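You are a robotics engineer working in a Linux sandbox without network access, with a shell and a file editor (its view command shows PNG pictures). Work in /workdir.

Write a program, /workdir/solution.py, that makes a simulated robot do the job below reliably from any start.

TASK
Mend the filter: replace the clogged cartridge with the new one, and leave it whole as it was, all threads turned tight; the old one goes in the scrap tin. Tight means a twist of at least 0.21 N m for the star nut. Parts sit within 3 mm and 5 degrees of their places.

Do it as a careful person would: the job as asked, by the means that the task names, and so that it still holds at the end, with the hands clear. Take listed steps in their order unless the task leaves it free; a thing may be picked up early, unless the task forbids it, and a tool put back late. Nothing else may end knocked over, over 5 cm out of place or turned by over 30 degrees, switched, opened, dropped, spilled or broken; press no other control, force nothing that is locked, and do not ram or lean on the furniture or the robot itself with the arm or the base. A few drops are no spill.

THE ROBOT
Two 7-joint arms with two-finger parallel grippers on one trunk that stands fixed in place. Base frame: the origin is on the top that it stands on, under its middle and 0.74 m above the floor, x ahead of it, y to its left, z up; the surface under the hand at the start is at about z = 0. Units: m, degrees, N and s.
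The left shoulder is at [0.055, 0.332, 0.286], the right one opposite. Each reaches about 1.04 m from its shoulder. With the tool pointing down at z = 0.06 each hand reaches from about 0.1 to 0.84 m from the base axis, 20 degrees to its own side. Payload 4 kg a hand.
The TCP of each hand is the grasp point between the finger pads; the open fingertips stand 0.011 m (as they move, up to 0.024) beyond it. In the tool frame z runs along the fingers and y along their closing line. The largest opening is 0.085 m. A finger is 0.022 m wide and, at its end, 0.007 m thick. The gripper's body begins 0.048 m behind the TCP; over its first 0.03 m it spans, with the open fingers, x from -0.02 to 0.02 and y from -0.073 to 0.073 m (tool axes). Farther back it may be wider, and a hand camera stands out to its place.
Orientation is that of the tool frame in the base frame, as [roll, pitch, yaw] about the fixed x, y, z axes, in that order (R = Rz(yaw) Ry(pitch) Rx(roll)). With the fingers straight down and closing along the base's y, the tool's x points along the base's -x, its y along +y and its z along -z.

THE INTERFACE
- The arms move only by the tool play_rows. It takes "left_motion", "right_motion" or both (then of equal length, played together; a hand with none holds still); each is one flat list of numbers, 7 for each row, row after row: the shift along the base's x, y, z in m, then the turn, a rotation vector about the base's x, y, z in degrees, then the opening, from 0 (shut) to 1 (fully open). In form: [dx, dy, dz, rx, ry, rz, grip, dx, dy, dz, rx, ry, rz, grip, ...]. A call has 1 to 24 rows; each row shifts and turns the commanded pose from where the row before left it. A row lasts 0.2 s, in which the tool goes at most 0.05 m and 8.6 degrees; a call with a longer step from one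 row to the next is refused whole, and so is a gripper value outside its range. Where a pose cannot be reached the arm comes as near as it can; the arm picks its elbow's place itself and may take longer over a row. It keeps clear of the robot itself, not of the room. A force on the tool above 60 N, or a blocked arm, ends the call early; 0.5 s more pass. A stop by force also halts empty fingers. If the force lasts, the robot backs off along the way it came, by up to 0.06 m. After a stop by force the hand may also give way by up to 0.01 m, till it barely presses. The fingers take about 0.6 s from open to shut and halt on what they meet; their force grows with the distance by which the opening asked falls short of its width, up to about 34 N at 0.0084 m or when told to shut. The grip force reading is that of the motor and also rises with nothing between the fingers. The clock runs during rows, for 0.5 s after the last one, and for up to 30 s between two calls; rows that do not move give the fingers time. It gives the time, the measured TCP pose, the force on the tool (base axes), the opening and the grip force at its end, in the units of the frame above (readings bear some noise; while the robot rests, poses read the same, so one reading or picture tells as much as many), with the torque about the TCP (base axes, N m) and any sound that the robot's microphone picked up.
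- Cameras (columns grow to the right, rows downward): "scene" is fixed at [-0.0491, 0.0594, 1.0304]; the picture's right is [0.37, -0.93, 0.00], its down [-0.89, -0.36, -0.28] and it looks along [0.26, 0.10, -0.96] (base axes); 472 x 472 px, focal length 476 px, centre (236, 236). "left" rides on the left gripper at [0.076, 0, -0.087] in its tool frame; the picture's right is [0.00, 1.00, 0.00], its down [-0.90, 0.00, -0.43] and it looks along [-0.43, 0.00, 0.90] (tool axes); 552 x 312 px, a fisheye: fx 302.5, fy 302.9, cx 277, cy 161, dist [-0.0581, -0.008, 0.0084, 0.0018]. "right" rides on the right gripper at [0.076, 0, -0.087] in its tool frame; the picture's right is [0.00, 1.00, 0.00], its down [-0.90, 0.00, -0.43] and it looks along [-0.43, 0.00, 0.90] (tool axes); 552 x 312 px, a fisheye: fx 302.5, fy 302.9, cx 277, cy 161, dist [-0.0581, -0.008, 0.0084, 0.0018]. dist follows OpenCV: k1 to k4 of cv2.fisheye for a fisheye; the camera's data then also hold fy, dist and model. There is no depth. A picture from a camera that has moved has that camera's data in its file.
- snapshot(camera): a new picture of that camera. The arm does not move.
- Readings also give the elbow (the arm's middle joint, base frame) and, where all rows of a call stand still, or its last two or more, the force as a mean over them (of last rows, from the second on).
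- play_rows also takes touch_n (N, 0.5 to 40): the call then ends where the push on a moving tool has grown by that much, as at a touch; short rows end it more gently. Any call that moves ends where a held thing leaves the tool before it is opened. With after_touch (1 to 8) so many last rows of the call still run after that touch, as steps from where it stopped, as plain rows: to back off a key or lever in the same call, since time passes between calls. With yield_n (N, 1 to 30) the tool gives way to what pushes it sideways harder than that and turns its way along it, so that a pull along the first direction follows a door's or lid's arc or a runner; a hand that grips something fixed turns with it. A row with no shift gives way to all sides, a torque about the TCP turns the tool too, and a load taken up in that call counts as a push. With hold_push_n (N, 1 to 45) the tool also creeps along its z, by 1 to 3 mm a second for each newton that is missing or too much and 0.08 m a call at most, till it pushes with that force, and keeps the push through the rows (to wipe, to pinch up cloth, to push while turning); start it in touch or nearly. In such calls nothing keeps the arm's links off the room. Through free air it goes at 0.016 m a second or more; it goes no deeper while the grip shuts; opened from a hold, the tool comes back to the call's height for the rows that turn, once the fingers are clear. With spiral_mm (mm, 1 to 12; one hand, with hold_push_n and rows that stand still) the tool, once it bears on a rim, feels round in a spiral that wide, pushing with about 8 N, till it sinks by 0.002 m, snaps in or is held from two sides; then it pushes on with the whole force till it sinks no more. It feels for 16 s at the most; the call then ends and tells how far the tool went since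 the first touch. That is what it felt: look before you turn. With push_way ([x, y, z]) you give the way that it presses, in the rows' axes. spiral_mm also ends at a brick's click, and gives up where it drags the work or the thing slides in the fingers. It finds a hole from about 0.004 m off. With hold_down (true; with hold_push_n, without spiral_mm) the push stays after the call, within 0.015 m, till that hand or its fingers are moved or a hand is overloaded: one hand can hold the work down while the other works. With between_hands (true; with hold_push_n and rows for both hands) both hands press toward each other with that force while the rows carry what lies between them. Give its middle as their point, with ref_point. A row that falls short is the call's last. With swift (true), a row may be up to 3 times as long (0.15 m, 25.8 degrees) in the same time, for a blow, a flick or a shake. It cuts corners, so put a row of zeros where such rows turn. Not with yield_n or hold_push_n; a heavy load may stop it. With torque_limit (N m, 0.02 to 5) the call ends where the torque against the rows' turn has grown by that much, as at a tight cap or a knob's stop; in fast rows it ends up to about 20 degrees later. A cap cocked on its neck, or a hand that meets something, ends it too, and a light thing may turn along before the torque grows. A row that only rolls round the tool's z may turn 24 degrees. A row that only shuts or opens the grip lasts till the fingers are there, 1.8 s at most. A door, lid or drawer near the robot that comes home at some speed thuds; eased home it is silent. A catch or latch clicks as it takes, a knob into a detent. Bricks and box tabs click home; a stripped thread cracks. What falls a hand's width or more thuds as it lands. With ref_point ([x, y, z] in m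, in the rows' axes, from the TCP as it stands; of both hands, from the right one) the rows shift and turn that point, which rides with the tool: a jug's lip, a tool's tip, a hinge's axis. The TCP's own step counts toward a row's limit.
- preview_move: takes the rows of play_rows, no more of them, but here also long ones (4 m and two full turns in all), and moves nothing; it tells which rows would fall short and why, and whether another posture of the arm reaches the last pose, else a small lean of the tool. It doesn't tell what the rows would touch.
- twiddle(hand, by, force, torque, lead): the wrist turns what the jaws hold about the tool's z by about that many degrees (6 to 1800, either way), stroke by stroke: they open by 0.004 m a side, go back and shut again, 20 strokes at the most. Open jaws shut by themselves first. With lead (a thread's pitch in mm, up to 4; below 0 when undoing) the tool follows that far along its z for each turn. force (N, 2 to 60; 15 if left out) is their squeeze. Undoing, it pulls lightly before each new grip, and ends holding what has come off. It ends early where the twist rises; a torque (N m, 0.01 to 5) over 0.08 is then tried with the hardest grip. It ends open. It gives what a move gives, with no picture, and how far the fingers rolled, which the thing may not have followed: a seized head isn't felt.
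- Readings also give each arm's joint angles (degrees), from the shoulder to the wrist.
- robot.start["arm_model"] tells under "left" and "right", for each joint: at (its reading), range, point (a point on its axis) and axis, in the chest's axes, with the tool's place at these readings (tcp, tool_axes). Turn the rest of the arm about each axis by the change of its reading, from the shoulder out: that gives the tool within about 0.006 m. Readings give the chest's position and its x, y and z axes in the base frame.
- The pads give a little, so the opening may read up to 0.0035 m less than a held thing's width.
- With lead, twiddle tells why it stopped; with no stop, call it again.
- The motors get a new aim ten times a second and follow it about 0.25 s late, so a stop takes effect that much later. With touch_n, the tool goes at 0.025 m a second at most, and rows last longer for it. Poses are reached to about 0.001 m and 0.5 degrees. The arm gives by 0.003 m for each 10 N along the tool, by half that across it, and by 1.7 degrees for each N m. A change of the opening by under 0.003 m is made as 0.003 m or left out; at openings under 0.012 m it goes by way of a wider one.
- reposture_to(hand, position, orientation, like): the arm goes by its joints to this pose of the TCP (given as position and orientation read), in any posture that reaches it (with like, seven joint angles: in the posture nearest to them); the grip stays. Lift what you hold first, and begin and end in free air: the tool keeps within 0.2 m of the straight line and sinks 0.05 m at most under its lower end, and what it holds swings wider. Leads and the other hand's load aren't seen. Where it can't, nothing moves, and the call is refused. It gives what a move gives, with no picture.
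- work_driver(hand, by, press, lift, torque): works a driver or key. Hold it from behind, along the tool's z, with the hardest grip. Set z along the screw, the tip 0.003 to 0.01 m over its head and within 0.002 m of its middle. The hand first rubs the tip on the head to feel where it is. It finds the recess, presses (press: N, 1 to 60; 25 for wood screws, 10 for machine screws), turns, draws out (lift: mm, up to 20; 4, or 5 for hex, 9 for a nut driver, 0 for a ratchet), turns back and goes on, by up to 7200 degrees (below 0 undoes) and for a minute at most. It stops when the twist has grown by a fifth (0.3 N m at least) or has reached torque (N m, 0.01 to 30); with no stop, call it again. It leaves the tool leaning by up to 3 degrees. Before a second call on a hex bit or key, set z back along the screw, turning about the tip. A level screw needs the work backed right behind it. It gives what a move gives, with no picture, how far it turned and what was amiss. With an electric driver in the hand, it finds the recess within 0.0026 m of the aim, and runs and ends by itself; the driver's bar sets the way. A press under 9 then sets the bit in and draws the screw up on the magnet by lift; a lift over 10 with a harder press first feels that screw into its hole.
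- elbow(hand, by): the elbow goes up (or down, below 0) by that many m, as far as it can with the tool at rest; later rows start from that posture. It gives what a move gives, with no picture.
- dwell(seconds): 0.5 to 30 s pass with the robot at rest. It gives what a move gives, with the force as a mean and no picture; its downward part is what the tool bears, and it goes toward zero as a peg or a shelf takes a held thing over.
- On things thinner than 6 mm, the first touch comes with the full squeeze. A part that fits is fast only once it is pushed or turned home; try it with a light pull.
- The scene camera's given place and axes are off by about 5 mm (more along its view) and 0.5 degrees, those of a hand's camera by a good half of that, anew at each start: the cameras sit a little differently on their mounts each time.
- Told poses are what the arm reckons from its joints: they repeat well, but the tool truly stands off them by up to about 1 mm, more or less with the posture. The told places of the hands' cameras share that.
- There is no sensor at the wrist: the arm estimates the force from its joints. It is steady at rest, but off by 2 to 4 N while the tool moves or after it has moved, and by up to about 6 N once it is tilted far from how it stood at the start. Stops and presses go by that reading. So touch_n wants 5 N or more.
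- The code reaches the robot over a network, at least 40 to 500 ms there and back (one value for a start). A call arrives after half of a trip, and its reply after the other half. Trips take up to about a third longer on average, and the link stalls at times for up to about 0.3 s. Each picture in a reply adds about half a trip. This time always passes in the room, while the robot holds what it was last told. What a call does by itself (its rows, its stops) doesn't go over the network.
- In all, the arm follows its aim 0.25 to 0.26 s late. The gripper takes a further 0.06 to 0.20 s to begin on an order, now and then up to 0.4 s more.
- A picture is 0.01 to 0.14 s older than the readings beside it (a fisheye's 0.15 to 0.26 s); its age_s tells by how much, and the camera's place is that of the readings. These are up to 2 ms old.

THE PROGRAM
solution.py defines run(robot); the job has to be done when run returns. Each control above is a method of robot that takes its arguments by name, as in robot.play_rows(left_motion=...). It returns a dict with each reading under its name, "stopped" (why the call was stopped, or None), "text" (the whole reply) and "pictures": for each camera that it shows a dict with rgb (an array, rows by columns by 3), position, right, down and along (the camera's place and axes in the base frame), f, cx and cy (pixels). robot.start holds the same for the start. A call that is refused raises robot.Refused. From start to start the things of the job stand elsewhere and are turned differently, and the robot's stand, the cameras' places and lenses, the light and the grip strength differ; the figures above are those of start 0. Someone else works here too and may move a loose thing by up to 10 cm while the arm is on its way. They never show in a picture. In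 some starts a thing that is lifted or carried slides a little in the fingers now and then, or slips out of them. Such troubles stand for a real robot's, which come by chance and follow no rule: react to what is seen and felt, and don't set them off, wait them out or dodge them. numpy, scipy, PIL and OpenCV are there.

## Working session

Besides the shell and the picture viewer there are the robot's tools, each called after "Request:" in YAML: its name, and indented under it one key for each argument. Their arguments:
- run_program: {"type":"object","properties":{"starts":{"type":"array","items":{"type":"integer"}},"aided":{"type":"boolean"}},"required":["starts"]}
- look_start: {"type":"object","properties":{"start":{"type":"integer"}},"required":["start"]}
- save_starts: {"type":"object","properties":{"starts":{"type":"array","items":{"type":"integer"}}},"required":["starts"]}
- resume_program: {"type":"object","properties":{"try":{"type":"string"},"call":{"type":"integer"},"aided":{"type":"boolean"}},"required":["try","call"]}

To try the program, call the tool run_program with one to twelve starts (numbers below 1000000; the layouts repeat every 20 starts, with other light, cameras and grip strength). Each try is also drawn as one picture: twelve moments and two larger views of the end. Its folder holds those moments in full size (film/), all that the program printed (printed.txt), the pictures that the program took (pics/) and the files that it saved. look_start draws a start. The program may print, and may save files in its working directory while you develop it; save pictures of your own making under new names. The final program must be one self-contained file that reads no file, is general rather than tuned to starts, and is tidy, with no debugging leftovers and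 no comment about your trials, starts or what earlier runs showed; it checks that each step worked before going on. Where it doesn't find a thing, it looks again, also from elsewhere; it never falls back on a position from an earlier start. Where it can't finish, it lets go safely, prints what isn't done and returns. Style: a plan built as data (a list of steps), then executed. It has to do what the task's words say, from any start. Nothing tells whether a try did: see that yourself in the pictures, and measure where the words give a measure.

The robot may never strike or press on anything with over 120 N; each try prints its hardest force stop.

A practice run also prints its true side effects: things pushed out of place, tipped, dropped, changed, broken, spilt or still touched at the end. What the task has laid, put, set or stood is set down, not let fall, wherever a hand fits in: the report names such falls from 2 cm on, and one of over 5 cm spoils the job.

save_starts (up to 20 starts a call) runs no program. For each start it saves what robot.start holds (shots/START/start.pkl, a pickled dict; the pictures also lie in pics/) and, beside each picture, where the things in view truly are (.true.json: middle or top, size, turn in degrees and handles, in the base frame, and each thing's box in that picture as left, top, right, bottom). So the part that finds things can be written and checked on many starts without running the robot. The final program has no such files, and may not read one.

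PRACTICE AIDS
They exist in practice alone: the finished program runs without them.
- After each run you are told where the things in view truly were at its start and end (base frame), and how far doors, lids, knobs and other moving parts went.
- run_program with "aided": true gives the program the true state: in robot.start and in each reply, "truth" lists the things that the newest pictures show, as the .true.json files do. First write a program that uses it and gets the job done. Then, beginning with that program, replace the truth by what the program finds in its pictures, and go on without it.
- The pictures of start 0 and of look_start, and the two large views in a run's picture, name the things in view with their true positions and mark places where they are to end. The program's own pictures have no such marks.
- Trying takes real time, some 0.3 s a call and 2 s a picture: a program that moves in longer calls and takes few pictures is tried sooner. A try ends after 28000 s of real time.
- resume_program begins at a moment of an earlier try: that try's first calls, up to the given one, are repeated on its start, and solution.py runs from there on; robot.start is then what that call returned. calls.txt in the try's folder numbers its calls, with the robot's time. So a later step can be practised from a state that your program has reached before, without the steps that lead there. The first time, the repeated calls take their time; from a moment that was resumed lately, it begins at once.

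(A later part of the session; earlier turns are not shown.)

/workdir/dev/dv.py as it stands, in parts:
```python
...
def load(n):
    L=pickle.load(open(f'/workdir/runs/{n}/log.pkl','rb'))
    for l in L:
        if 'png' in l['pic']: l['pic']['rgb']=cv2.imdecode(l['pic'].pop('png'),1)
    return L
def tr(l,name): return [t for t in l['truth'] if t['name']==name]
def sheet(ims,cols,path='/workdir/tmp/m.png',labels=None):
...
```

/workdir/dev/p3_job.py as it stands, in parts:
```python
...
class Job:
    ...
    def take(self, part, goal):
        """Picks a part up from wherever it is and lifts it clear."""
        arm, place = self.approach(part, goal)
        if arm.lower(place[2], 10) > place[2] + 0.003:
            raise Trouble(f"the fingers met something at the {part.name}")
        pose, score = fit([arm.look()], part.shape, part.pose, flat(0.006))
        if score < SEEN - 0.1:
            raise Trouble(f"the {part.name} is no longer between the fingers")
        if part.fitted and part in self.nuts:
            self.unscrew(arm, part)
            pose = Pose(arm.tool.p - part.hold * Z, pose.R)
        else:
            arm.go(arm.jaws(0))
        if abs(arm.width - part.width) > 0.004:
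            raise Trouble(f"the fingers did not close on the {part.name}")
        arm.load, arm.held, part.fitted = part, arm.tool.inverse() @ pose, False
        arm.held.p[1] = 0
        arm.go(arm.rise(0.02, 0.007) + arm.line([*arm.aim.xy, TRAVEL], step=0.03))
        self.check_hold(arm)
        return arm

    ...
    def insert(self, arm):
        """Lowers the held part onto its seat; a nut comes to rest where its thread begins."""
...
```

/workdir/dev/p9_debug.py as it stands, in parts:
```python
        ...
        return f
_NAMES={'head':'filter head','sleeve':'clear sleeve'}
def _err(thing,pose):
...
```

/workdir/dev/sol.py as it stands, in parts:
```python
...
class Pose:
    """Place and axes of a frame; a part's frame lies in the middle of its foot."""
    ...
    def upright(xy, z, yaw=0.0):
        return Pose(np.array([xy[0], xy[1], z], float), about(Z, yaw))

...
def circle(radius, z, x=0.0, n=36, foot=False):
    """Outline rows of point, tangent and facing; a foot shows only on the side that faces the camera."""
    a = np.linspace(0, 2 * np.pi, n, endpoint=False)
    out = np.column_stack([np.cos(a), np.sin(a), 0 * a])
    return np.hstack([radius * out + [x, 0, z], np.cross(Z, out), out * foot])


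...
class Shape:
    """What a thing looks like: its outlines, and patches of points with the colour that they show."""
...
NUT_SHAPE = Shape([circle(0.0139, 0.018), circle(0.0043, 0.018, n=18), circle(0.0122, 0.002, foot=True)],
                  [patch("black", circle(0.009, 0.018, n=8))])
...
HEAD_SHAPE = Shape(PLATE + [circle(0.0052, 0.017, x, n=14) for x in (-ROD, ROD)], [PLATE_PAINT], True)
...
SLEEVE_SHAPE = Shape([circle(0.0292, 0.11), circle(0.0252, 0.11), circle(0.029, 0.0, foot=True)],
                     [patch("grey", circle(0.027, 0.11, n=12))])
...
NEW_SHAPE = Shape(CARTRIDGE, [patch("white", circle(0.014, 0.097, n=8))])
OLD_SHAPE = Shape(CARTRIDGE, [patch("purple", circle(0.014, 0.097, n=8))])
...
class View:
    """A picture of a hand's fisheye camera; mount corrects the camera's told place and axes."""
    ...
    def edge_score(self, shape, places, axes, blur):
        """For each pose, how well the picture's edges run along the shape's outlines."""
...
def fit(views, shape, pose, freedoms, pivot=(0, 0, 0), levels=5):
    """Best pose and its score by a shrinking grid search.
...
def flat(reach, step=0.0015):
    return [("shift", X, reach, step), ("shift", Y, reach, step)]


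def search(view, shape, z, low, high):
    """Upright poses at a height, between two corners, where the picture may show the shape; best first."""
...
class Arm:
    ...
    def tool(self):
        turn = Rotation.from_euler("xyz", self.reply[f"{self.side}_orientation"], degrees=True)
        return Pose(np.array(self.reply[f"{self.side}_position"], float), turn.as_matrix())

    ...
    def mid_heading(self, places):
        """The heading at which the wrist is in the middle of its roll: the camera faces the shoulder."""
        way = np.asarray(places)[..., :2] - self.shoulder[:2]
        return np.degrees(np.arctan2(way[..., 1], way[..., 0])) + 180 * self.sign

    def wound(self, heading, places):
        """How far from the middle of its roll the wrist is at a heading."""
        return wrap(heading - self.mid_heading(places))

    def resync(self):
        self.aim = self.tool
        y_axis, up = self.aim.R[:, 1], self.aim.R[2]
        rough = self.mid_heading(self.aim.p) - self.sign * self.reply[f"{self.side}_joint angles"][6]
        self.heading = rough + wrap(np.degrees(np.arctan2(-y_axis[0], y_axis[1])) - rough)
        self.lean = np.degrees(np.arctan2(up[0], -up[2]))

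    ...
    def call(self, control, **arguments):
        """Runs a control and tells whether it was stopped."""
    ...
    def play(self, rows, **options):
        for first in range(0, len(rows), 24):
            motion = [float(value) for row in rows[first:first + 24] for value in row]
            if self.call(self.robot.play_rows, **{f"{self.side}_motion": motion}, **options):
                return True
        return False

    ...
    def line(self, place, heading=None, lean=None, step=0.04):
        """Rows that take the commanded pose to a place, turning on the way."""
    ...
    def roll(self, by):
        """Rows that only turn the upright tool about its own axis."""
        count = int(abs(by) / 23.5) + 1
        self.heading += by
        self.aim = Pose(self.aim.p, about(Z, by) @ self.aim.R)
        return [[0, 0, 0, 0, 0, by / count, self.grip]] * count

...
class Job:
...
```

```bash
cd /workdir; cut -c1-170 runs/014_start33/log.txt | sed -n '/take \[.sleeve/,$p' | sed 's/stopped in row/stop/; s/(right hand): the force on the tool changed.*//' | grep -v "sight.*\(new cartridge\|scrap tin\) False"| head -150 | tail -135
```

```text
  grasp right 270 0
  sight[34] sleeve True [0.84] [310.0, -150.0, 32.0] err [0.2, -0.1, 0.0] tilt 0/0.0
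  sight[35] sleeve True [0.81] [311.0, -150.0, 32.0] err [0.8, -0.4, 0.0] tilt 0/0.0
   #164 425s r {'touch_n': 10} [310.3, -150.2, 139.8] F [0.2, 0.9, 1.1] Tz 0.04 w 0.0848  
  hold[37] [0.69, 0.71] [0.1, 0.2, 108.2] lean -0.1 err [0.4, -0.7, 0.1] tilt 0/0.0
set_down ['right'] #168 429s
  release [220.0, 30.0, 0.0] 210.0
  hold[38] [0.76, 0.78] [0.2, 0.1, 108.2] lean -0.1 err [0.2, -0.5, 0.5] tilt 0/0.4
  sight[38] right star nut True [0.69, 0.44] [320.0, 33.0, 0.0] err [-0.3, 0.3, 0.0] tilt 0/0.0
  sight[38] left star nut False [0.69, 0.44] [442.0, 7.0, 0.0] err [-1.6, -0.6, 0.0] tilt 0/0.0
  sight[38] head True [0.66, 0.43, 0.66, 0.28] [348.0, -367.0, 0.0] err [1.5, 1.6, -0.5] tilt 0/0.0 yaw -0.2
  sight[38] new cartridge True [0.71, 0.31, 0.3, 0.28] [402.0, -242.0, 0.0] err [-0.1, 1.6, -0.5] tilt 0/0.0
   #173 439s r {'touch_n': 8} [221.1, 29.6, 108.2] F [-0.6, -0.8, 1.0] Tz -0.09 w 0.058 stop 6 
  land 5.0
  sight[39] sleeve True [0.88, 0.28, 0.28, 0.18] [221.0, 30.0, 0.0] err [0.2, -0.5, 0.0] tilt 0/0.0
take ['clogged cartridge'] #176 443s
  grasp left 90 0
  sight[40] clogged cartridge True [0.8] [310.0, -150.0, 38.0] err [-0.1, 0.0, -0.5] tilt 0/0.0
  sight[41] clogged cartridge True [0.75] [310.0, -150.0, 38.0] err [0.3, -0.2, -0.5] tilt 0/0.0
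   #188 462s l {'touch_n': 10} [310.3, -150.0, 140.6] F [0.7, -0.2, 1.2] Tz 0.12 w 0.0704  
  hold[43] [0.72, 0.72] [0.6, -0.1, 103.1] lean -0.2 err [0.6, -0.9, -0.0] tilt 0/0.0
set_down ['left'] #192 467s
  release [426.0, 184.0, 4.0] 150.0
  hold[44] [0.73, 0.73] [1.3, 0.1, 103.1] lean -0.2 err [0.6, 0.0, -0.4] tilt 0/0.1
  sight[44] scrap tin True [0.61, 0.46, 0.42, 0.59] [426.0, 181.0, 0.0] err [1.8, 1.4, 0.0] tilt 0/0.0 yaw -0.1
   #197 476s l {'touch_n': 8} [427.0, 177.0, 107.0] F [-0.3, -0.1, 2.6] Tz -0.03 w 0.04 stop 7 (left hand): the force on the tool changed by as much as was aske
  land 4.9
  sight[45] clogged cartridge True [0.86, 0.19] [427.0, 178.0, 4.0] err [0.2, -0.2, -0.5] tilt 0/0.0
take ['new cartridge'] #200 480s
  grasp right 150 0
  sight[46] new cartridge True [0.8, 0.58, 0.31, 0.3] [402.0, -244.0, 0.0] err [0.1, -0.0, -0.5] tilt 0/0.0
  sight[47] new cartridge True [0.78, 0.31, 0.28, 0.29] [402.0, -244.0, 0.0] err [-0.4, -0.0, -0.5] tilt 0/0.0
   #210 496s r {'touch_n': 10} [401.8, -244.1, 102.2] F [0.5, 0.1, 1.1] Tz -0.18 w 0.07  
  hold[49] [0.64, 0.67] [0.4, 0.5, 102.6] lean -0.2 err [-0.4, -1.0, -0.0] tilt 0/0.0
insert ['right'] #214 500s
  hold[50] [0.65, 0.65] [0.7, -0.3, 102.6] lean -0.2 err [-0.6, -0.1, -0.0] tilt 0/0.3
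   #222 514s r {'touch_n': 8} [310.7, -149.3, 140.7] F [-0.3, 1.5, 0.7] Tz -0.05 w 0.04 stop 7 
  land 0.1
take ['sleeve'] #224 517s
  grasp right 240 0
  sight[51] sleeve True [0.88, 0.34, 0.3, 0.14] [221.0, 30.0, 0.0] err [0.4, -0.1, 0.0] tilt 0/0.0
  sight[52] sleeve True [0.86, 0.19, 0.21, 0.16] [222.0, 29.0, 0.0] err [0.8, -1.1, 0.0] tilt 0/0.0
   #233 529s r {'touch_n': 10} [221.6, 28.5, 107.9] F [0.2, 0.6, 1.6] Tz -0.05 w 0.0852  
  hold[54] [0.72, 0.72] [1.3, 0.4, 107.9] lean -0.4 err [-0.1, -0.5, -0.2] tilt 0/0.1
insert ['right'] #237 534s
  hold[55] [0.72, 0.73] [1.5, 0.4, 107.9] lean -0.4 err [1.1, -0.5, -0.4] tilt 0/0.4
   #245 548s r {'touch_n': 8} [309.9, -150.5, 140.0] F [-0.4, 0.0, 1.3] Tz 0.01 w 0.058 stop 24 
  land 0.1
take ['head'] #247 551s
  grasp right 120 0
  sight[56] head True [0.82, 0.82, 0.77, 0.38] [346.0, -369.0, 0.0] err [0.5, -0.3, -0.5] tilt 0/0.0 yaw -0.0
  sight[57] head True [0.78, 0.78, 0.39, 0.37] [347.0, -370.0, 0.0] err [0.5, -0.6, -0.5] tilt 0/0.0 yaw -0.0
   #258 568s r {'touch_n': 10} [346.5, -369.6, 25.5] F [1.5, -1.2, 1.0] Tz -0.03 w 0.0852  
  hold[59] [0.66, 0.67] [0.3, -0.2, 25.9] lean -0.1 err [0.1, -0.3, 0.2] tilt 0/0.0 yaw -0.0
insert ['right'] #262 573s
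  hold[60] [0.65, 0.66] [0.1, -0.1, 25.9] lean -0.1 err [-0.3, 0.1, 0.4] tilt 0/0.0 yaw -0.1
   #270 588s r {'touch_n': 8} [310.8, -150.6, 163.0] F [-0.8, -0.3, -1.5] Tz -0.05 w 0.062 stop 9 
  land 0.1
take ['left star nut'] #272 591s
  grasp right 210 0
  sight[61] left star nut True [0.64, 0.39, 0.27, 0.23] [444.0, 8.0, 0.0] err [-0.2, -0.1, 0.0] tilt 0/0.0
  sight[62] left star nut False [0.32, 0.31, 0.28, 0.27] [444.0, 8.0, 0.0] err [-0.2, -0.1, 0.0] tilt 0/0.0
  grasp right 210 0
  sight[63] left star nut True [0.64, 0.38, 0.22, 0.22] [443.0, 8.0, 0.0] err [-0.5, 0.1, 0.0] tilt 0/0.0
  sight[64] left star nut False [0.3, 0.32, 0.28, 0.26] [443.0, 8.0, 0.0] err [-0.5, 0.1, 0.0] tilt 0/0.0
  grasp right 210 0
  sight[65] left star nut True [0.65, 0.39, 0.21, 0.4] [443.0, 8.0, 0.0] err [-0.5, 0.0, 0.0] tilt 0/0.0
  sight[66] left star nut False [0.33, 0.32, 0.28, 0.26] [443.0, 8.0, 0.0] err [-0.5, 0.0, 0.0] tilt 0/0.0
  grasp right 210 0
  sight[67] left star nut True [0.65, 0.54, 0.29, 0.22] [444.0, 8.0, 0.0] err [-0.2, 0.0, 0.0] tilt 0/0.0
  sight[68] left star nut False [0.32, 0.32, 0.27, 0.26] [444.0, 8.0, 0.0] err [-0.2, 0.0, 0.0] tilt 0/0.0
  grasp right 210 0
  sight[69] left star nut True [0.65, 0.37, 0.22, 0.18] [443.0, 8.0, 0.0] err [-0.5, -0.4, 0.0] tilt 0/0.0
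  sight[70] left star nut False [0.33, 0.3, 0.28, 0.27] [443.0, 8.0, 0.0] err [-0.5, -0.4, 0.0] tilt 0/0.0
  grasp right 210 0
  sight[71] left star nut True [0.64, 0.55, 0.21, 0.41] [444.0, 8.0, 0.0] err [-0.4, -0.2, 0.0] tilt 0/0.0
  sight[72] left star nut False [0.31, 0.27, 0.32, 0.27] [444.0, 8.0, 0.0] err [-0.4, -0.2, 0.0] tilt 0/0.0
  grasp right 210 0
  sight[73] left star nut True [0.65, 0.38, 0.21, 0.38] [444.0, 8.0, 0.0] err [-0.3, -0.2, 0.0] tilt 0/0.0
  sight[74] left star nut False [0.32, 0.31, 0.27, 0.26] [444.0, 8.0, 0.0] err [-0.3, -0.2, 0.0] tilt 0/0.0
  grasp right 210 0
  sight[75] left star nut True [0.64, 0.39, 0.23, 0.2] [444.0, 8.0, 0.0] err [-0.2, -0.3, 0.0] tilt 0/0.0
  sight[76] left star nut False [0.33, 0.32, 0.27, 0.25] [444.0, 8.0, 0.0] err [-0.2, -0.3, 0.0] tilt 0/0.0
TROUBLE #328 655s the left star nut could not be approached
free_hands [] #328 655s
take ['left star nut'] #329 659s
  grasp right 210 0
  sight[77] left star nut True [0.65, 0.39, 0.21, 0.39] [443.0, 8.0, 0.0] err [-0.5, -0.3, -0.0] tilt 0/0.0
  sight[78] left star nut True [0.32, 0.56, 0.28, 0.25] [445.0, 8.0, 0.0] err [0.5, 0.0, -0.0] tilt 0/0.0
   #337 668s r {'touch_n': 10} [444.6, 7.2, 26.8] F [-0.5, 0.0, 1.3] Tz -0.04 w 0.0504  
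  hold[80] [0.7, 0.71] [-0.9, -0.2, 27.4] lean 0.1 err [-0.3, -0.2, 0.8] tilt 0/0.0
insert ['right'] #341 673s
  hold[81] [0.82, 0.83] [-0.8, 0.4, 27.4] lean 0.1 err [0.7, -0.4, -0.2] tilt 0/0.4
   #349 684s r {'touch_n': 8} [310.3, -91.5, 188.9] F [0.1, -0.2, 0.7] Tz -0.09 w 0.0296 stop 5 
  land 0.5
run_down ['right', 'left star nut'] #350 686s
   #353 696s r {'torque_limit': 0.45} [310.0, -92.8, 188.5] F [-0.9, -4.1, 6.3] Tz -0.08 w 0.0296  
   #355 707s r {'torque_limit': 0.45} [310.1, -92.1, 186.7] F [1.0, -3.5, 2.2] Tz -0.02 w 0.03  
   #357 718s r {'torque_limit': 0.45} [309.9, -92.0, 185.9] F [0.1, -3.4, 2.9] Tz -0.06 w 0.0296  
   #359 729s r {'torque_limit': 0.45} [310.1, -92.1, 185.3] F [0.0, -2.8, 3.3] Tz -0.04 w 0.0296  
   #361 739s r {'torque_limit': 0.45} [310.0, -92.6, 184.3] F [0.2, -4.8, 1.5] Tz -0.08 w 0.03  
   #363 750s r {'torque_limit': 0.45} [310.0, -92.7, 183.3] F [-0.9, -4.7, 1.2] Tz -0.05 w 0.0296  
take ['right star nut'] #365 753s
  grasp right 240 0
  sight[82] right star nut True [0.64, 0.44, 0.32, 0.18] [319.0, 33.0, 0.0] err [-0.7, -0.4, 0.0] tilt 0/0.0
  sight[83] right star nut True [0.6, 0.25, 0.24, 0.23] [320.0, 32.0, 0.0] err [-0.3, -0.7, 0.0] tilt 0/0.0
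   #375 769s r {'touch_n': 10} [319.2, 31.4, 28.1] F [0.7, -0.7, 1.3] Tz 0.03 w 0.0504  
  hold[85] [0.76, 0.76] [0.6, 0.2, 27.8] lean 0.0 err [0.2, -0.9, 0.6] tilt 0/0.0
insert ['right'] #379 774s
  hold[86] [0.81, 0.81] [0.2, 0.4, 27.8] lean 0.0 err [0.8, -1.4, -0.1] tilt 0/0.2
   #385 782s r {'touch_n': 8} [309.8, -208.4, 193.6] F [0.7, 0.2, 0.7] Tz -0.07 w 0.0296 stop 5 
  land 4.8
   #386 788s r {'hold_push_n': 8, 'spiral_mm': 5, 'push_way': [0, 0, -1]} [310.4, -209.5, 188.8] F [0.4, -0.3, 0.6] Tz 0.02 w 0.0296 stop 2 (right hand): it san
   #387 789s r {'touch_n': 8} [310.5, -209.4, 188.7] F [0.5, -0.8, 0.5] Tz 0.01 w 0.0296 stop 2 
  land -0.1
run_down ['right', 'right star nut'] #388 791s
   #391 800s r {'torque_limit': 0.45} [309.9, -208.5, 188.2] F [-1.9, -2.0, 4.5] Tz 0.04 w 0.0292  
   #393 812s r {'torque_limit': 0.45} [310.3, -207.7, 187.2] F [-0.2, -1.7, 4.3] Tz -0.08 w 0.03  
   #395 824s r {'torque_limit': 0.45} [310.5, -207.6, 186.4] F [-0.4, -0.8, 3.3] Tz 0.06 w 0.03  
   #397 835s r {'torque_limit': 0.45} [310.3, -207.8, 185.2] F [-1.5, -1.2, 3.9] Tz -0.01 w 0.0292  
   #399 847s r {'torque_limit': 0.45} [310.2, -207.7, 183.9] F [-1.1, -1.8, 3.9] Tz -0.01 w 0.03  
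   #401 858s r {'torque_limit': 0.45} [309.9, -208.1, 182.9] F [-3.2, -0.3, 3.4] Tz -0.09 w 0.03  
tighten ['right star nut'] #403 861s
   #409 874s r {'touch_n': 10} [309.8, -208.1, 183.3] F [-0.1, -0.6, 1.2] Tz -0.09 w 0.0428  
   #410 916s twiddle {'hand': 'right', 'by': 720, 'force': 20, 'torque': 0.3, 'lead': 1.25} [('stopped', 'the twist at the wrist rose to the torque asked for'), ('time_s'
tighten ['left star nut'] #411 917s
   #416 925s r {'touch_n': 10} [309.8, -91.7, 182.6] F [0.7, -0.8, 1.0] Tz 0.03 w 0.0436  
   #417 954s twiddle {'hand': 'right', 'by': 720, 'force': 20, 'torque': 0.3, 'lead': 1.25} [('stopped', 'the twist at the wrist rose to the torque asked for'), ('time_s'
tighten ['right star nut'] #418 955s
   #423 963s r {'touch_n': 10} [310.2, -207.8, 183.4] F [0.3, -0.6, -0.2] Tz -0.04 w 0.0444  
   #424 974s twiddle {'hand': 'right', 'by': 720, 'force': 20, 'torque': 0.3, 'lead': 1.25} [('stopped', 'the twist at the wrist rose to the torque asked for'), ('time_s'
tighten ['left star nut'] #425 976s
   #430 983s r {'touch_n': 10} [310.0, -92.2, 182.5] F [-0.7, -0.7, 1.5] Tz 0.0 w 0.0444  
   #431 995s twiddle {'hand': 'right', 'by': 720, 'force': 20, 'torque': 0.3, 'lead': 1.25} [('stopped', 'the twist at the wrist rose to the torque asked for'), ('time_s'
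END 434 calls 1001.4 s; cpu 21
```

```bash
cd /workdir; cat > dev/lg.sh <<'E'
#!/bin/sh
sed 's/stopped in row/stop/; s/(\(right\|left\) hand): the force on the tool changed.*//; s/\.0\b//g; s/, /,/g' /workdir/runs/$1/log.txt | cut -c1-${2:-165}
E
chmod +x dev/lg.sh; dev/lg.sh 014_start32 | sed -n '12,36p'; echo; dev/lg.sh 014_start35 | sed -n '/take \[.sleeve/,$p' | sed -n '/insert/,$p' | sed -n '5,42p'; dev/lg.sh 014_start35 500| grep -A8 "^tighten" | head -14; grep -h -A3 twiddle runs/014_start33/log.txt | head -4 | cut -c1-900
```

```text
unscrew ['right','right star nut'] #55 129s
  hold[19] [0.7,0.7] [2,-0.2,28] lean -0.1 err [0.2,-0.2,0.5] tilt 1/0.1
set_down ['right'] #80 233s
  release [295,-95,0] 210
  hold[20] [0.81,0.81] [1.7,0.2,28] lean -0.1 err [-0.9,-0.9,-0.3] tilt 1/0
  sight[20] new cartridge True [0.79,0.17,0.18] [209,71,0] err [0.2,-1.7,-0.5] tilt 0/0
  sight[20] scrap tin False [0.31,0.21,0.28,0.21] [227,352,0] err [0.1,-3.5,-0] tilt 0/0 yaw -0.2
   #86 247s r {'touch_n': 8} [291.4,-93.7,28] F [-1.9,0.9,0.4] Tz 0 w 0.0295 stop 7 
  land 5
  sight[21] right star nut True [0.62,0.4,0.2,0.15] [293,-93,0] err [-0.4,-1.2,0] tilt 0/0
take ['left star nut'] #89 252s
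  grasp right 270 0
  sight[22] left star nut True [0.63] [309,157,154] err [-0.6,-0.6,0] tilt 0/0
  sight[23] left star nut True [0.67] [310,157,154] err [-0.3,-0.5,0] tilt 0/0
   #97 264s r {'touch_n': 10} [310.2,157.4,181.4] F [0.2,1.3,0] Tz -0.04 w 0.0504  
unscrew ['right','left star nut'] #98 264s
  hold[25] [0.66,0.67] [-1,-0.3,28] lean -0 err [0.5,-0.1,0.2] tilt 0/0.4
set_down ['right'] #123 370s
  release [370,-145,0] 180
  hold[26] [0.8,0.81] [-1.2,0.3,28] lean -0 err [-1.4,0.1,-0.2] tilt 0/0.3
  sight[26] right star nut True [0.63,0.59,0.32,0.37] [143,-142,0] err [-150.2,-50.5,0] tilt 0/0
  sight[26] new cartridge True [0.8,0.34,0.18] [209,71,0] err [-0.2,-2.4,-0.5] tilt 0/0
  sight[26] scrap tin False [0.48,0.42,0.38,0.48] [227,352,0] err [0.1,-3.5,-0] tilt 0/0 yaw -0.2
  release [295,-95,0] 210
  hold[27] [0.8,0.8] [-1.4,-0.1,28] lean -0 err [-0.8,-0.5,-0.1] tilt 0/0.3

   #220 532s r {'hold_push_n': 8,'spiral_mm': 5,'push_way': [0,0,-1]} [310.4,-48.3,139.1] F [0.3,-0.2,1.1] Tz -0.07 w 0.0393 stop 2 (right hand): it sank and bears a
   #221 533s r {'touch_n': 8} [310.4,-48.3,139.1] F [-0.3,-0.8,3.3] Tz -0.06 w 0.0393  
  land -3.7
take ['sleeve'] #223 536s
  grasp right 150 0
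  sight[51] sleeve True [0.84,0.14] [296,-394,0] err [0.3,0.6,0] tilt 0/0
  sight[52] sleeve True [0.79,0.2,0.12,0.16] [296,-395,0] err [0.3,0.4,0] tilt 0/0
   #234 553s r {'touch_n': 10} [296.7,-394.5,108] F [1.2,0,0.2] Tz 0.24 w 0.0851  
   #237 557s r {} [296.3,-394.6,179.4] F [1,-0.2,0.2] Tz 0 w 0 stop 6 (right hand): the held thing left the tool; the commanded pose is now the measured one 
TROUBLE #237 557s the sleeve slipped out of the fingers
free_hands [] #237 557s
take ['sleeve'] #238 560s
  grasp right 150 0
  sight[54] sleeve True [0.85,0.27,0.11] [296,-394,0] err [0,0.2,0] tilt 0/0
  sight[55] sleeve True [0.79,0.22,0.13,0.09] [296,-394,0] err [0,-0,0] tilt 0/0
   #247 571s r {'touch_n': 10} [296.1,-394.6,108.3] F [0.4,-1.2,1] Tz 0.12 w 0.0851  
   #250 575s r {} [296.4,-393.8,186] F [1.4,0.3,-0.8] Tz -0.07 w 0 stop 6 (right hand): the held thing left the tool; the commanded pose is now the measured one 
TROUBLE #250 575s the sleeve slipped out of the fingers
free_hands [] #250 575s
take ['sleeve'] #251 578s
  grasp right 150 0
  sight[57] sleeve True [0.86,0.27,0.15] [296,-393,0] err [0.1,0.6,0] tilt 0/0
  sight[58] sleeve True [0.79,0.18,0.13,0.1] [296,-394,0] err [-0.3,0.2,0] tilt 0/0
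   #259 588s r {'touch_n': 10} [295.7,-393.9,107.7] F [1.8,-0.7,1.7] Tz 0.22 w 0.0848  
  hold[60] [0.74,0.76] [0.1,0.2,108.1] lean 0.1 err [-0.1,0.2,0.1] tilt 0/0
insert ['right'] #263 593s
  hold[61] [0.76,0.76] [-0.1,0.1,108.1] lean 0.1 err [0.5,0.1,0.6] tilt 0/0.1
   #271 610s r {'touch_n': 8} [309.9,-49.8,140.7] F [0,-0.8,1.3] Tz 0.12 w 0.0581  
   #272 612s r {'touch_n': 8} [309.9,-49.8,140.8] F [-0.1,-1.9,0.9] Tz 0.07 w 0.0581 stop 1 
  land 0.7
take ['head'] #274 615s
  grasp right 180 0
  sight[62] head True [0.83,0.83,0.41,0.28] [470,-396,0] err [0.1,-0.3,-0.5] tilt 0/0 yaw 0.2
  sight[63] head True [0.67,0.35,0.32,0.3] [420,-452,0] err [0.3,0.2,-0.5] tilt 0/0 yaw 0.1
  grasp right 179 0
  sight[64] head True [0.83,0.83,0.41,0.26] [420,-452,0] err [0.4,0,-0.5] tilt 0/0 yaw 0.1
  sight[65] head True [0.77,0.42,0.47,0.41] [421,-452,0] err [1.1,0.1,-0.5] tilt 0/0 yaw -0.1
   #291 640s r {'touch_n': 10} [420.8,-452,25.2] F [1.3,0.8,0.2] Tz 0.08 w 0.0848  
tighten ['right star nut'] #383 885s
   #389 899s r {'touch_n': 10} [309.5,-107.2,183.1] F [1.3,-1,0.7] Tz 0.17 w 0.0436  
   #390 939s twiddle {'hand': 'right','by': 720,'force': 20,'torque': 0.3,'lead': 1.25} [('stopped','the twist at the wrist rose to the torque asked for'),('time_s',938.6),('right_position',[0.31,-0.108,0.1821]),('right_orientation',[-179.8,0.7,74.7]),('right_contact_force',[0.9,-1.5,-1.1]),('right_mean force',[1.1,-1.54,-1.24]),('right_ft_torque',[0.24,0.24,-0.09]),('right_width',0.0446),('right_finger_force',0),('fingers rolled',360),('strokes',5)] 
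tighten ['left star nut'] #391 940s
TROUBLE #393 944s the right arm fell short of its aim
free_hands [] #393 944s
tighten ['left star nut'] #393 944s
TROUBLE #394 944s the right arm fell short of its aim
free_hands [] #394 944s
tighten ['left star nut'] #394 944s
TROUBLE #395 945s the right arm fell short of its aim
free_hands [] #395 945s
tighten ['left star nut'] #395 945s
TROUBLE #396 946s the right arm fell short of its aim
   #410 916s twiddle {'hand': 'right', 'by': 720, 'force': 20, 'torque': 0.3, 'lead': 1.25} [('stopped', 'the twist at the wrist rose to the torque asked for'), ('time_s', 915.9), ('right_position', [0.31, -0.2081, 0.1818]), ('right_orientation', [179.9, 0.2, 57.8]), ('right_contact_force', [-0.2, -0.9, 1.2]), ('right_mean force', [-0.2, -0.9, 1.19]), ('right_ft_torque', [0.19, 0.2, -0.2]), ('right_width', 0.0436), ('right_finger_force', 0.0), ('fingers rolled', 438.0), ('strokes', 5)] 
tighten ['left star nut'] #411 917s
   #416 925s r {'touch_n': 10} [309.8, -91.7, 182.6] F [0.7, -0.8, 1.0] Tz 0.03 w 0.0436  
   #417 954s twiddle {'hand': 'right', 'by': 720, 'force': 20, 'torque': 0.3, 'lead': 1.25} [('stopped', 'the twist at the wrist rose to the torque asked for'), ('time_s', 953.7), ('right_position', [0.3102, -0.0925, 0.1828]), ('right_orientation', [-179.9, -0.1, 70.3]), ('right_contact_force', [-0.9, -0.1, -0.1]), ('right_mean force', [-0.99, -0.09, -0.09]), ('right_ft_torque', [0.13, 0.02, -0.01]), ('right_width', 0.0444), ('right_finger_force', 0.0), ('fingers rolled', 193.0), ('strokes', 4)] 
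```

```bash
cd /workdir; dev/lg.sh 014_start35 | sed -n '/take \[.new cart/,/take \[.sleeve/p'; dev/lg.sh 014_start36 | grep -A6 "take \[.left star" | sed -n '9,16p'; grep -h "hold\[" runs/014_start3[2356]/log.txt | awk '{print}' | cut -c1-120 | python -c "
import sys,re
for l in sys.stdin:
    m=re.search(r'\[([\d.]+), ([\d.]+)\] .*err \[(.*?)\] tilt (\d+)',l)
    if m and (float(m[2])-float(m[1])>0.04 or max(abs(float(x)) for x in m[3].split(','))>1.6 or int(m[4])>1): print(l,end='')
"; cat > dev/t1.py <<'E'

def run(robot):
    J=Job(robot); a=J.arms['right']
    def show(tag=''):
        r=a.reply; print(np.round(a.aim.p,3),round(a.heading),np.round(a.tool.p,3),round(a.tool.yaw),'q',[round(x) for x in r[a.side+'_joint angles']],tag,r['stopped'] or '',r['text'][:250].replace('\n',' '))
    show()
    a.play(a.line([*a.aim.xy,0.31])); show()
    xy=(0.31,0.008)
    a.play(a.line([*xy,0.31],a.mid_heading(xy)+a.wound(-90,xy),0)); show()
E
cat dev/sol.py dev/t1.py > solution.py; sed -n 388,394p runs/014_start35/calls.txt
```

```text
take ['new cartridge'] #198 496s
  grasp right 180 0
  sight[46] new cartridge True [0.81,0.3,0.23,0.26] [471,-251,0] err [-0.6,0.3,-0.5] tilt 0/0
  sight[47] new cartridge True [0.76,0.27,0.27,0.21] [472,-251,0] err [-0.4,-0,-0.5] tilt 0/0
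   #207 509s r {'touch_n': 10} [471.5,-251.1,100.7] F [0,0.1,-1] Tz 0.04 w 0.07  
  hold[49] [0.65,0.77] [-4.7,-0.3,104.7] lean 1.4 err [-4.8,-0.2,-3.5] tilt 0/1.7
insert ['right'] #211 514s
  hold[50] [0.64,0.64] [-5.1,0.3,104.7] lean 1.4 err [0.4,-4,-3.2] tilt 1/1.2
   #219 527s r {'touch_n': 8} [309.3,-46.6,153] F [0.2,-0.7,-2] Tz 0.1 w 0.0393 stop 5 
  land 10.2
   #220 532s r {'hold_push_n': 8,'spiral_mm': 5,'push_way': [0,0,-1]} [310.4,-48.3,139.1] F [0.3,-0.2,1.1] Tz -0.07 w 0.0393 stop 2 (right hand): it sank and bears a
   #221 533s r {'touch_n': 8} [310.4,-48.3,139.1] F [-0.3,-0.8,3.3] Tz -0.06 w 0.0393  
  land -3.7
take ['sleeve'] #223 536s
take ['left star nut'] #265 579s
  grasp right 240 0
  sight[61] left star nut True [0.72,0.67] [243,155,0] err [-1.7,-1.3,0] tilt 0/0
  sight[62] left star nut False [0.74,0.29,0.29] [243,155,0] err [-1.7,-1.3,0] tilt 0/0
  grasp right 240 0
  sight[63] left star nut True [0.73,0.65,0.42,0.38] [244,154,0] err [-1.3,-1.5,0] tilt 0/0
  sight[64] left star nut False [0.73,0.53,0.19,0.28] [244,154,0] err [-1.3,-1.5,0] tilt 0/0
--
  hold[42] [0.79, 0.8] [-2.0, 0.1, 28.0] lean -0.0 err [-1.5, -1.3, -1.7] tilt 0/0.2
  hold[45] [0.78, 0.81] [-2.6, 0.4, 28.0] lean -0.0 err [-1.9, -1.3, -2.0] tilt 0/0.1
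  hold[46] [0.8, 0.82] [-2.4, 0.5, 28.0] lean -0.0 err [-1.9, -1.5, -1.9] tilt 0/0.1
  hold[47] [0.78, 0.81] [-2.6, 0.2, 28.0] lean -0.0 err [-2.3, -1.6, -1.8] tilt 0/0.3
  hold[48] [0.78, 0.8] [-2.3, -0.1, 28.0] lean -0.0 err [-2.2, -1.1, -1.6] tilt 0/0.4
  hold[49] [0.78, 0.81] [-2.3, 0.1, 28.0] lean -0.0 err [-2.0, -0.9, -1.9] tilt 0/0.4
  hold[50] [0.78, 0.81] [-2.4, 0.5, 28.0] lean -0.0 err [-1.5, -1.2, -2.7] tilt 0/0.1
  hold[19] [0.71, 0.72] [2.1, 0.1, 28.0] lean 0.0 err [0.3, 0.2, 0.8] tilt 2/0.1
  hold[20] [0.74, 0.75] [2.2, 0.2, 28.0] lean -0.0 err [0.8, 0.1, 0.9] tilt 2/0.3
  hold[19] [0.63, 0.66] [4.8, 0.5, 28.0] lean 0.1 err [-2.1, 0.3, 1.8] tilt 7/0.1
  hold[20] [0.62, 0.67] [4.1, 0.4, 28.0] lean 0.1 err [0.0, -1.2, 1.8] tilt 7/0.2
  hold[49] [0.65, 0.77] [-4.7, -0.3, 104.7] lean 1.4 err [-4.8, -0.2, -3.5] tilt 0/1.7
  hold[50] [0.64, 0.64] [-5.1, 0.3, 104.7] lean 1.4 err [0.4, -4.0, -3.2] tilt 1/1.2
  hold[43] [0.69, 0.72] [0.7, 0.6, 102.5] lean -0.1 err [-1.4, -2.0, 0.2] tilt 0/0.0
  hold[44] [0.67, 0.73] [-1.7, 1.3, 102.5] lean -0.1 err [-1.5, -1.7, -0.1] tilt 1/0.4
  hold[49] [0.6, 0.69] [-7.3, 0.4, 104.4] lean 2.4 err [-1.8, -4.1, -3.6] tilt 0/2.3
  hold[50] [0.61, 0.64] [-7.4, -0.0, 104.4] lean 2.4 err [0.6, -4.8, -4.2] tilt 0/2.5
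388 896.5 s play_rows
389 898.7 s play_rows
390 938.6 s twiddle
391 940.1 s play_rows
392 941.6 s play_rows
393 943.5 s play_rows
394 944.5 s play_rows
```

```bash
cd /workdir; cat > tmp/a.py <<'E'
import sys; sys.path.insert(0,'dev')
from dv import *
ims=[];lab=[]
for n,i in (('014_start32',26),('014_start33',62),('014_start33',61),('014_start33',79),('014_start35',47),('014_start35',48)):
    l=load(n)[i]; ims.append(l['pic']['rgb']); lab.append(f"{n} {i} {l['tag']}")
sheet(ims,3,labels=lab)
E
python tmp/a.py
```

```text
(no output)
```

View /workdir/tmp/m.png

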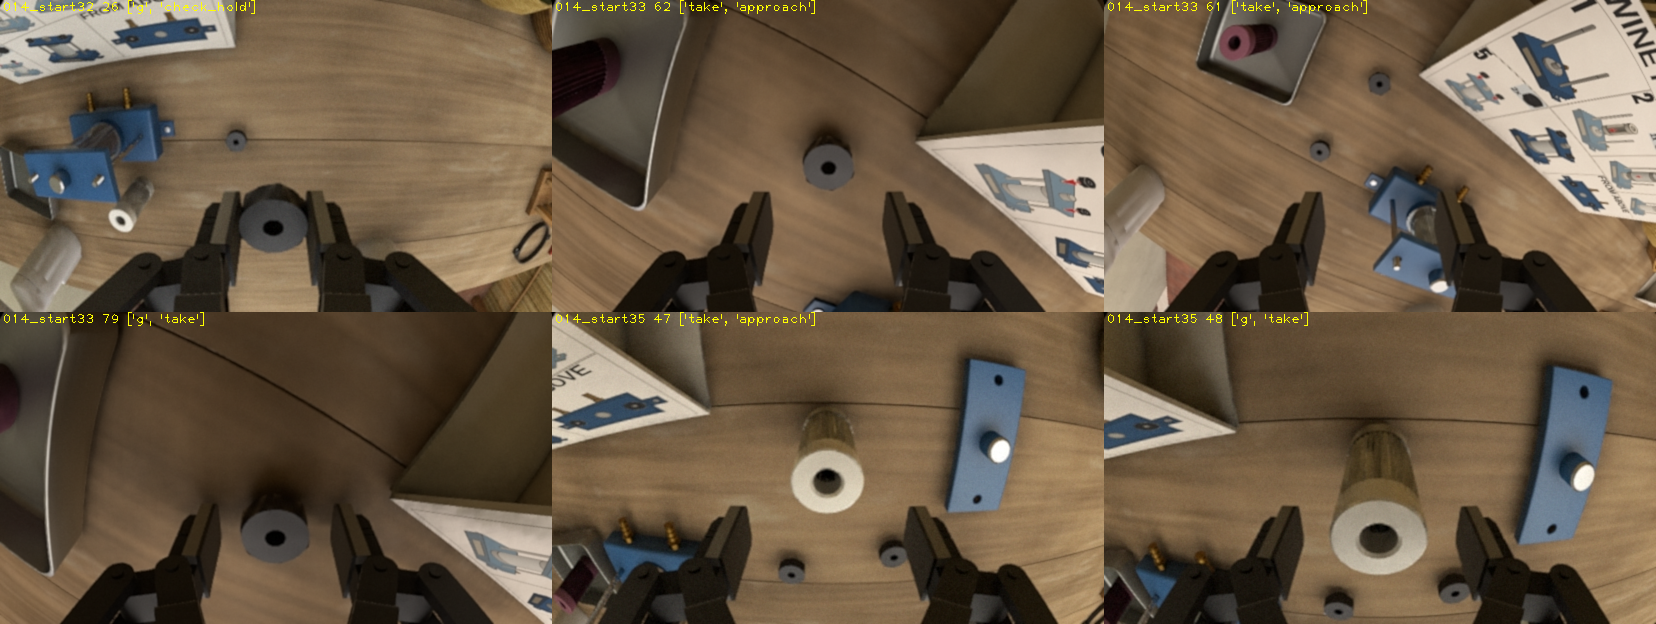

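```bash
cd /workdir; cat >> dev/dv.py <<'E'
SH={'star nut':NUT_SHAPE,'filter head':HEAD_SHAPE,'clear sleeve':SLEEVE_SHAPE,'clogged cartridge':OLD_SHAPE,'new cartridge':NEW_SHAPE}
def near(runs,name,maxd=0.1):
    for n in runs:
        for i,l in enumerate(load(n)):
            if not l['mount'].any(): continue
            for t in tr(l,name):
                c=np.array(t['centre']); top=c[2]+t['size'][2]/2
                if np.linalg.norm(c[:2]-l['p'][:2])<0.02 and l['p'][2]-top<maxd:
                    yield n,i,l,t,Pose.upright(c,c[2]-t['size'][2]/2,t['yaw'])
E
cat > tmp/a.py <<'E'
import sys; sys.path.insert(0,'dev')
from dv import *
runs=['014_start%d'%s for s in (32,33,35,36)]
ims=[];lab=[]
for name,rs,zs in (('star nut',(0.002,0.018),(-0.003,0.022)),('new cartridge',(0.005,0.023),(0.08,0.101)),('new cartridge',(0.005,0.023),(-0.004,0.017)),('clogged cartridge',(0.005,0.023),(-0.004,0.017)),('clear sleeve',(0.02,0.034),(0.094,0.115)),('clear sleeve',(0.02,0.034),(-0.004,0.017)),('filter head',(0.004,0.016),(0.02,0.041))):
    acc=[]
    R=np.arange(*rs,0.0002); Zs=np.arange(*zs,0.0004)
    for n,i,l,t,P in list(near(runs,name))[:40]:
        if t['tilt']>0 or l['tag'][1] not in('take','approach','check_hold'): continue
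        if name=='filter head' and l['w']<0.055: continue
        v=View(l['pic'],l['mount']); p,s=fit([v],SH[name],P,flat(0.004,0.001))
        M=np.zeros((2,len(Zs),len(R)))
        for k,r in enumerate(R):
            for f in (0,1):
                sh=Shape([circle(r,0,foot=bool(f))],[]); M[f,:,k]=v.edge_score(sh,p.p+np.outer(Zs,Z),np.tile(p.R,(len(Zs),1,1)),0.8)
        acc.append(M)
    M=np.mean(acc,0); 
    from scipy.ndimage import maximum_filter
    for f in (0,1):
        pk=np.argwhere((M[f]==maximum_filter(M[f],7))&(M[f]>0.3))
        if f==0 and zs[0]>-0.0035 or f==1 and zs[0]<0: print(name,len(acc),'foot' if f else 'full',[(round(R[b]*1000,1).item(),round(Zs[a]*1000,1).item(),round(M[f,a,b],2).item()) for a,b in pk])
        im=cv2.applyColorMap(np.uint8(np.clip(M[f][::-1],0,1)*255),cv2.COLORMAP_JET)[...,::-1]
        ims.append(cv2.resize(im,None,fx=2,fy=4,interpolation=cv2.INTER_NEAREST)); lab.append(f'{name[:9]} {rs[0]} {zs[1]}')
sheet(ims,8,labels=lab)
E
python tmp/a.py
```

```text
star nut 33 full [(17.4, 13.4, 0.33), (14.0, 17.8, 0.54), (4.0, 18.2, 0.75)]
star nut 33 foot [(13.6, 5.4, 0.61), (3.6, 17.4, 0.72), (14.0, 17.8, 0.61)]
new cartridge 11 full [(7.6, 96.0, 0.72), (19.2, 97.6, 0.5)]
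new cartridge 11 foot [(20.2, 3.2, 0.35), (18.6, 11.6, 0.34)]
clogged cartridge 23 foot []
clear sleeve 34 full [(28.0, 106.4, 0.33), (24.8, 109.6, 0.53), (29.4, 110.0, 0.49), (26.6, 113.6, 0.32)]
clear sleeve 34 foot [(24.6, 12.4, 0.38), (29.8, 14.0, 0.47)]
filter head 24 full [(11.8, 35.6, 0.57), (10.0, 38.0, 0.64)]
```

View /workdir/tmp/m.png

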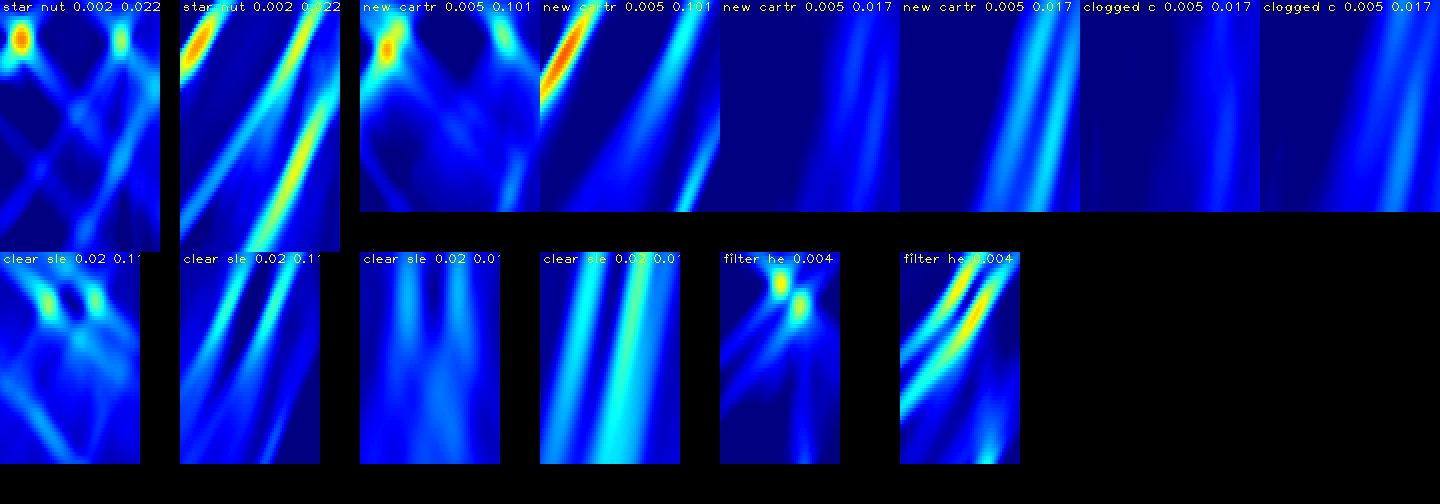

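Request:
resume_program:
  try: "014_start35"
  call: 391

```text
start 35: the program ran to its end; ended at 943 s after 2 calls; force stops 0; side effects: none; picture: runs/015_start35/film.png
truly, at the start (base frame, m): new cartridge middle [0.472, -0.251, 0.049], turned 127.0 degrees; clear sleeve middle [0.31, -0.05, 0.087], turned -90.0 degrees; filter head middle [0.31, -0.05, 0.155], turned -90.0 degrees; star nut middle [0.31, 0.008, 0.163], turned -90.0 degrees; star nut middle [0.31, -0.108, 0.163], turned -90.0 degrees; clogged cartridge middle [0.31, -0.05, 0.087], turned -90.0 degrees; flt scrap top [0.269, 0.126, 0.004], turned -78.0 degrees; wine filter leaflet middle [0.567, 0.067, 0.133], turned -85.0 degrees; scrap tin middle [0.269, 0.126, 0.02], turned -78.0 degrees
truly, at the end (base frame, m): new cartridge middle [0.31, -0.05, 0.087], turned -144.0 degrees; clear sleeve middle [0.31, -0.05, 0.087], turned -61.0 degrees; filter head middle [0.311, -0.051, 0.156], turned -90.0 degrees; star nut middle [0.31, 0.008, 0.164], turned 1.0 degrees; star nut middle [0.31, -0.108, 0.163], turned 17.0 degrees; clogged cartridge middle [0.27, 0.128, 0.053], turned -95.0 degrees; flt scrap top [0.269, 0.126, 0.004], turned -78.0 degrees; scrap tin middle [0.269, 0.126, 0.02], turned -78.0 degrees; wine filter leaflet middle [0.567, 0.067, 0.133], turned -85.0 degrees
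[ 0.31  -0.108  0.222] -105 [ 0.31  -0.108  0.222] 75 q [162, -46, 81, 114, 46, 80, -20]   time_s: 940.1 left_position: [0.27, 0.4579, 0.4197] left_orientation: [179.9, -0.1, 31.8] left_contact_force: [0.6, -0.5, 0.0] left_ft_torque: [0.16, -0.05, -0.04] left_width: 0.0851 left_finger_force: 0.0 left_joint angles: [61.9, -30.0, 50.4, 95.4,
[ 0.31  -0.108  0.31 ] -105 [ 0.31  -0.108  0.31 ] 75 q [159, -41, 73, 103, 39, 92, -15]   time_s: 941.5 left_position: [0.27, 0.4579, 0.4197] left_orientation: [179.9, -0.1, 31.8] left_contact_force: [0.5, -0.5, 0.0] left_ft_torque: [0.16, -0.05, -0.03] left_width: 0.0851 left_finger_force: 0.1 left_joint angles: [61.9, -30.0, 50.5, 95.4,
[0.31  0.008 0.31 ] -90 [ 0.311 -0.023  0.31 ] 86 q [175, -33, 94, 93, 33, 85, 1]   time_s: 943.4 left_position: [0.27, 0.458, 0.4196] left_orientation: [179.9, -0.1, 31.8] left_contact_force: [0.5, -0.4, -0.1] left_ft_torque: [0.15, -0.04, -0.02] left_width: 0.0851 left_finger_force: 0.1 left_joint angles: [61.9, -30.0, 50.4, 95.4,
```

```bash
cd /workdir; cat > dev/t1.py <<'E'

def run(robot):
    J=Job(robot); a=J.arms['right']; F=open('log.txt','w')
    def show(tag=''):
        r=a.reply; print(np.round(a.tool.p,3),round(a.heading),'q',[round(x) for x in r[a.side+'_joint angles']],np.round(r['right_elbow'],2),r['time_s'],tag,r['stopped'] or '',r['text'].split('time_s')[0][:200].replace('\n',' '),file=F)
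    show()
    a.play(a.line([*a.aim.xy,0.31])); show()
    a.call(robot.elbow,hand='right',by=0.3); a.resync(); show('elbow')
    xy=(0.31,0.008)
    a.play(a.line([*xy,0.31],a.mid_heading(xy)+a.wound(-90,xy),0)); show()
    xy=(0.31,-0.108)
    a.play(a.line([*xy,0.31],a.mid_heading(xy)+a.wound(-90,xy),0)); show()
    for k in range(2):
        a.play(a.roll(a.mid_heading(xy)+158-a.heading)); show('roll')
        a.play(a.roll(-300)); show('roll')
    a.play(a.line([*xy,0.31],-90,0)); show()
    a.call(robot.reposture_to,hand='right',position=a.reply['right_position'],orientation=a.reply['right_orientation'],like=[42,5,0,100,0,75,45]); a.resync(); show('rep')
    for xy in ((0.31,0.008),(0.3,-0.4),(0.27,-0.46),(0.45,-0.3),(0.31,-0.108)):
        a.play(a.line([*xy,0.31],a.mid_heading(xy),0)); show()
    for k in range(2):
        a.play(a.roll(a.mid_heading(xy)+158-a.heading)); show('roll')
        a.play(a.roll(-300)); show('roll')
    F.close()
E
cat dev/sol.py dev/t1.py > solution.py
```

```text
(no output)
```

Request:
resume_program:
  try: "014_start35"
  call: 391

```text
start 35: the program ran to its end; ended at 1008 s after 20 calls; force stops 0; side effects: none; picture: runs/016_start35/film.png
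truly, at the start (base frame, m): new cartridge middle [0.472, -0.251, 0.049], turned 127.0 degrees; clear sleeve middle [0.31, -0.05, 0.087], turned -90.0 degrees; filter head middle [0.31, -0.05, 0.155], turned -90.0 degrees; star nut middle [0.31, 0.008, 0.163], turned -90.0 degrees; star nut middle [0.31, -0.108, 0.163], turned -90.0 degrees; clogged cartridge middle [0.31, -0.05, 0.087], turned -90.0 degrees; flt scrap top [0.269, 0.126, 0.004], turned -78.0 degrees; wine filter leaflet middle [0.567, 0.067, 0.133], turned -85.0 degrees; scrap tin middle [0.269, 0.126, 0.02], turned -78.0 degrees
truly, at the end (base frame, m): new cartridge middle [0.31, -0.05, 0.087], turned -144.0 degrees; clear sleeve middle [0.31, -0.05, 0.087], turned -61.0 degrees; filter head middle [0.311, -0.051, 0.156], turned -90.0 degrees; star nut middle [0.31, 0.008, 0.164], turned 1.0 degrees; star nut middle [0.31, -0.108, 0.163], turned 17.0 degrees; clogged cartridge middle [0.27, 0.128, 0.053], turned -95.0 degrees; flt scrap top [0.269, 0.126, 0.004], turned -78.0 degrees; wine filter leaflet middle [0.567, 0.067, 0.133], turned -85.0 degrees; scrap tin middle [0.269, 0.126, 0.02], turned -78.0 degrees
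```

```bash
cd /workdir; cat runs/016_start35/log.txt
```

```text
[ 0.31  -0.108  0.222] -105 q [162, -46, 81, 114, 46, 80, -20] [ 0.35 -0.41  0.58] 940.1   
[ 0.31  -0.108  0.31 ] -105 q [159, -41, 73, 103, 39, 92, -15] [ 0.32 -0.42  0.61] 941.5   
[ 0.31  -0.108  0.31 ] -105 q [158, -9, 110, 103, 9, 75, 25] [ 0.12 -0.34  0.7 ] 944.1 elbow  
[ 0.311 -0.024  0.31 ] -90 q [175, -32, 94, 93, 32, 85, 3] [ 0.28 -0.34  0.64] 946.0   
[ 0.31  -0.14   0.311] -90 q [144, -31, 74, 106, 30, 84, 10] [ 0.24 -0.45  0.65] 947.3   
[ 0.311 -0.14   0.31 ] 20 q [165, -60, 54, 106, 48, 111, 87] [ 0.41 -0.41  0.5 ] 949.5 roll  
[ 0.311 -0.14   0.31 ] -280 q [99, 47, 121, 106, -40, 100, -81] [ 0.02 -0.02  0.57] 954.0 roll  
[ 0.311 -0.14   0.31 ] 20 q [124, 0, 90, 106, 0, 74, 161] [ 0.07 -0.32  0.71] 959.1 roll  
[ 0.31 -0.14  0.31] -280 q [87, 62, 134, 106, -46, 117, -64] [0.1  0.04 0.48] 964.3 roll  
[ 0.311 -0.14   0.311] -90 q [123, 6, 95, 106, -6, 75, 59] [ 0.04 -0.28  0.7 ] 971.0   
[ 0.31  -0.14   0.312] -95 q [57, 1, 21, 105, -1, 74, 50] [ 0.07 -0.32  0.71] 976.0 rep  
[0.31  0.008 0.309] -126 q [66, 16, 16, 88, -4, 77, 5] [ 0.11 -0.23  0.69] 977.9   
[ 0.301 -0.4    0.309] -196 q [42, -13, 47, 114, 10, 76, -14] [-0.  -0.4  0.7] 981.6   
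[ 0.27  -0.459  0.309] -212 q [34, -16, 51, 114, 13, 76, -19] [-0.03 -0.4   0.69] 983.0   
[ 0.452 -0.298  0.309] -176 q [42, 15, 48, 93, -11, 77, 13] [ 0.15 -0.26  0.69] 985.1   
[ 0.31  -0.108  0.31 ] -138 q [66, 4, 27, 102, -2, 74, 3] [ 0.08 -0.3   0.7 ] 987.9   
[ 0.311 -0.108  0.309] 20 q [-18, 14, -72, 100, 14, 75, 143] [ 0.15 -0.37  0.7 ] 991.2 roll  
[ 0.311 -0.107  0.31 ] -280 q [107, 38, 110, 103, -35, 91, -94] [-0.   -0.08  0.62] 996.4 roll  
[ 0.31  -0.107  0.309] 20 q [-22, 23, -87, 100, 24, 79, 130] [ 0.2  -0.4   0.68] 1002.5 roll  
[ 0.31  -0.107  0.31 ] -280 q [112, 26, 102, 104, -26, 83, -107] [ 0.   -0.15  0.66] 1007.8 roll  
```

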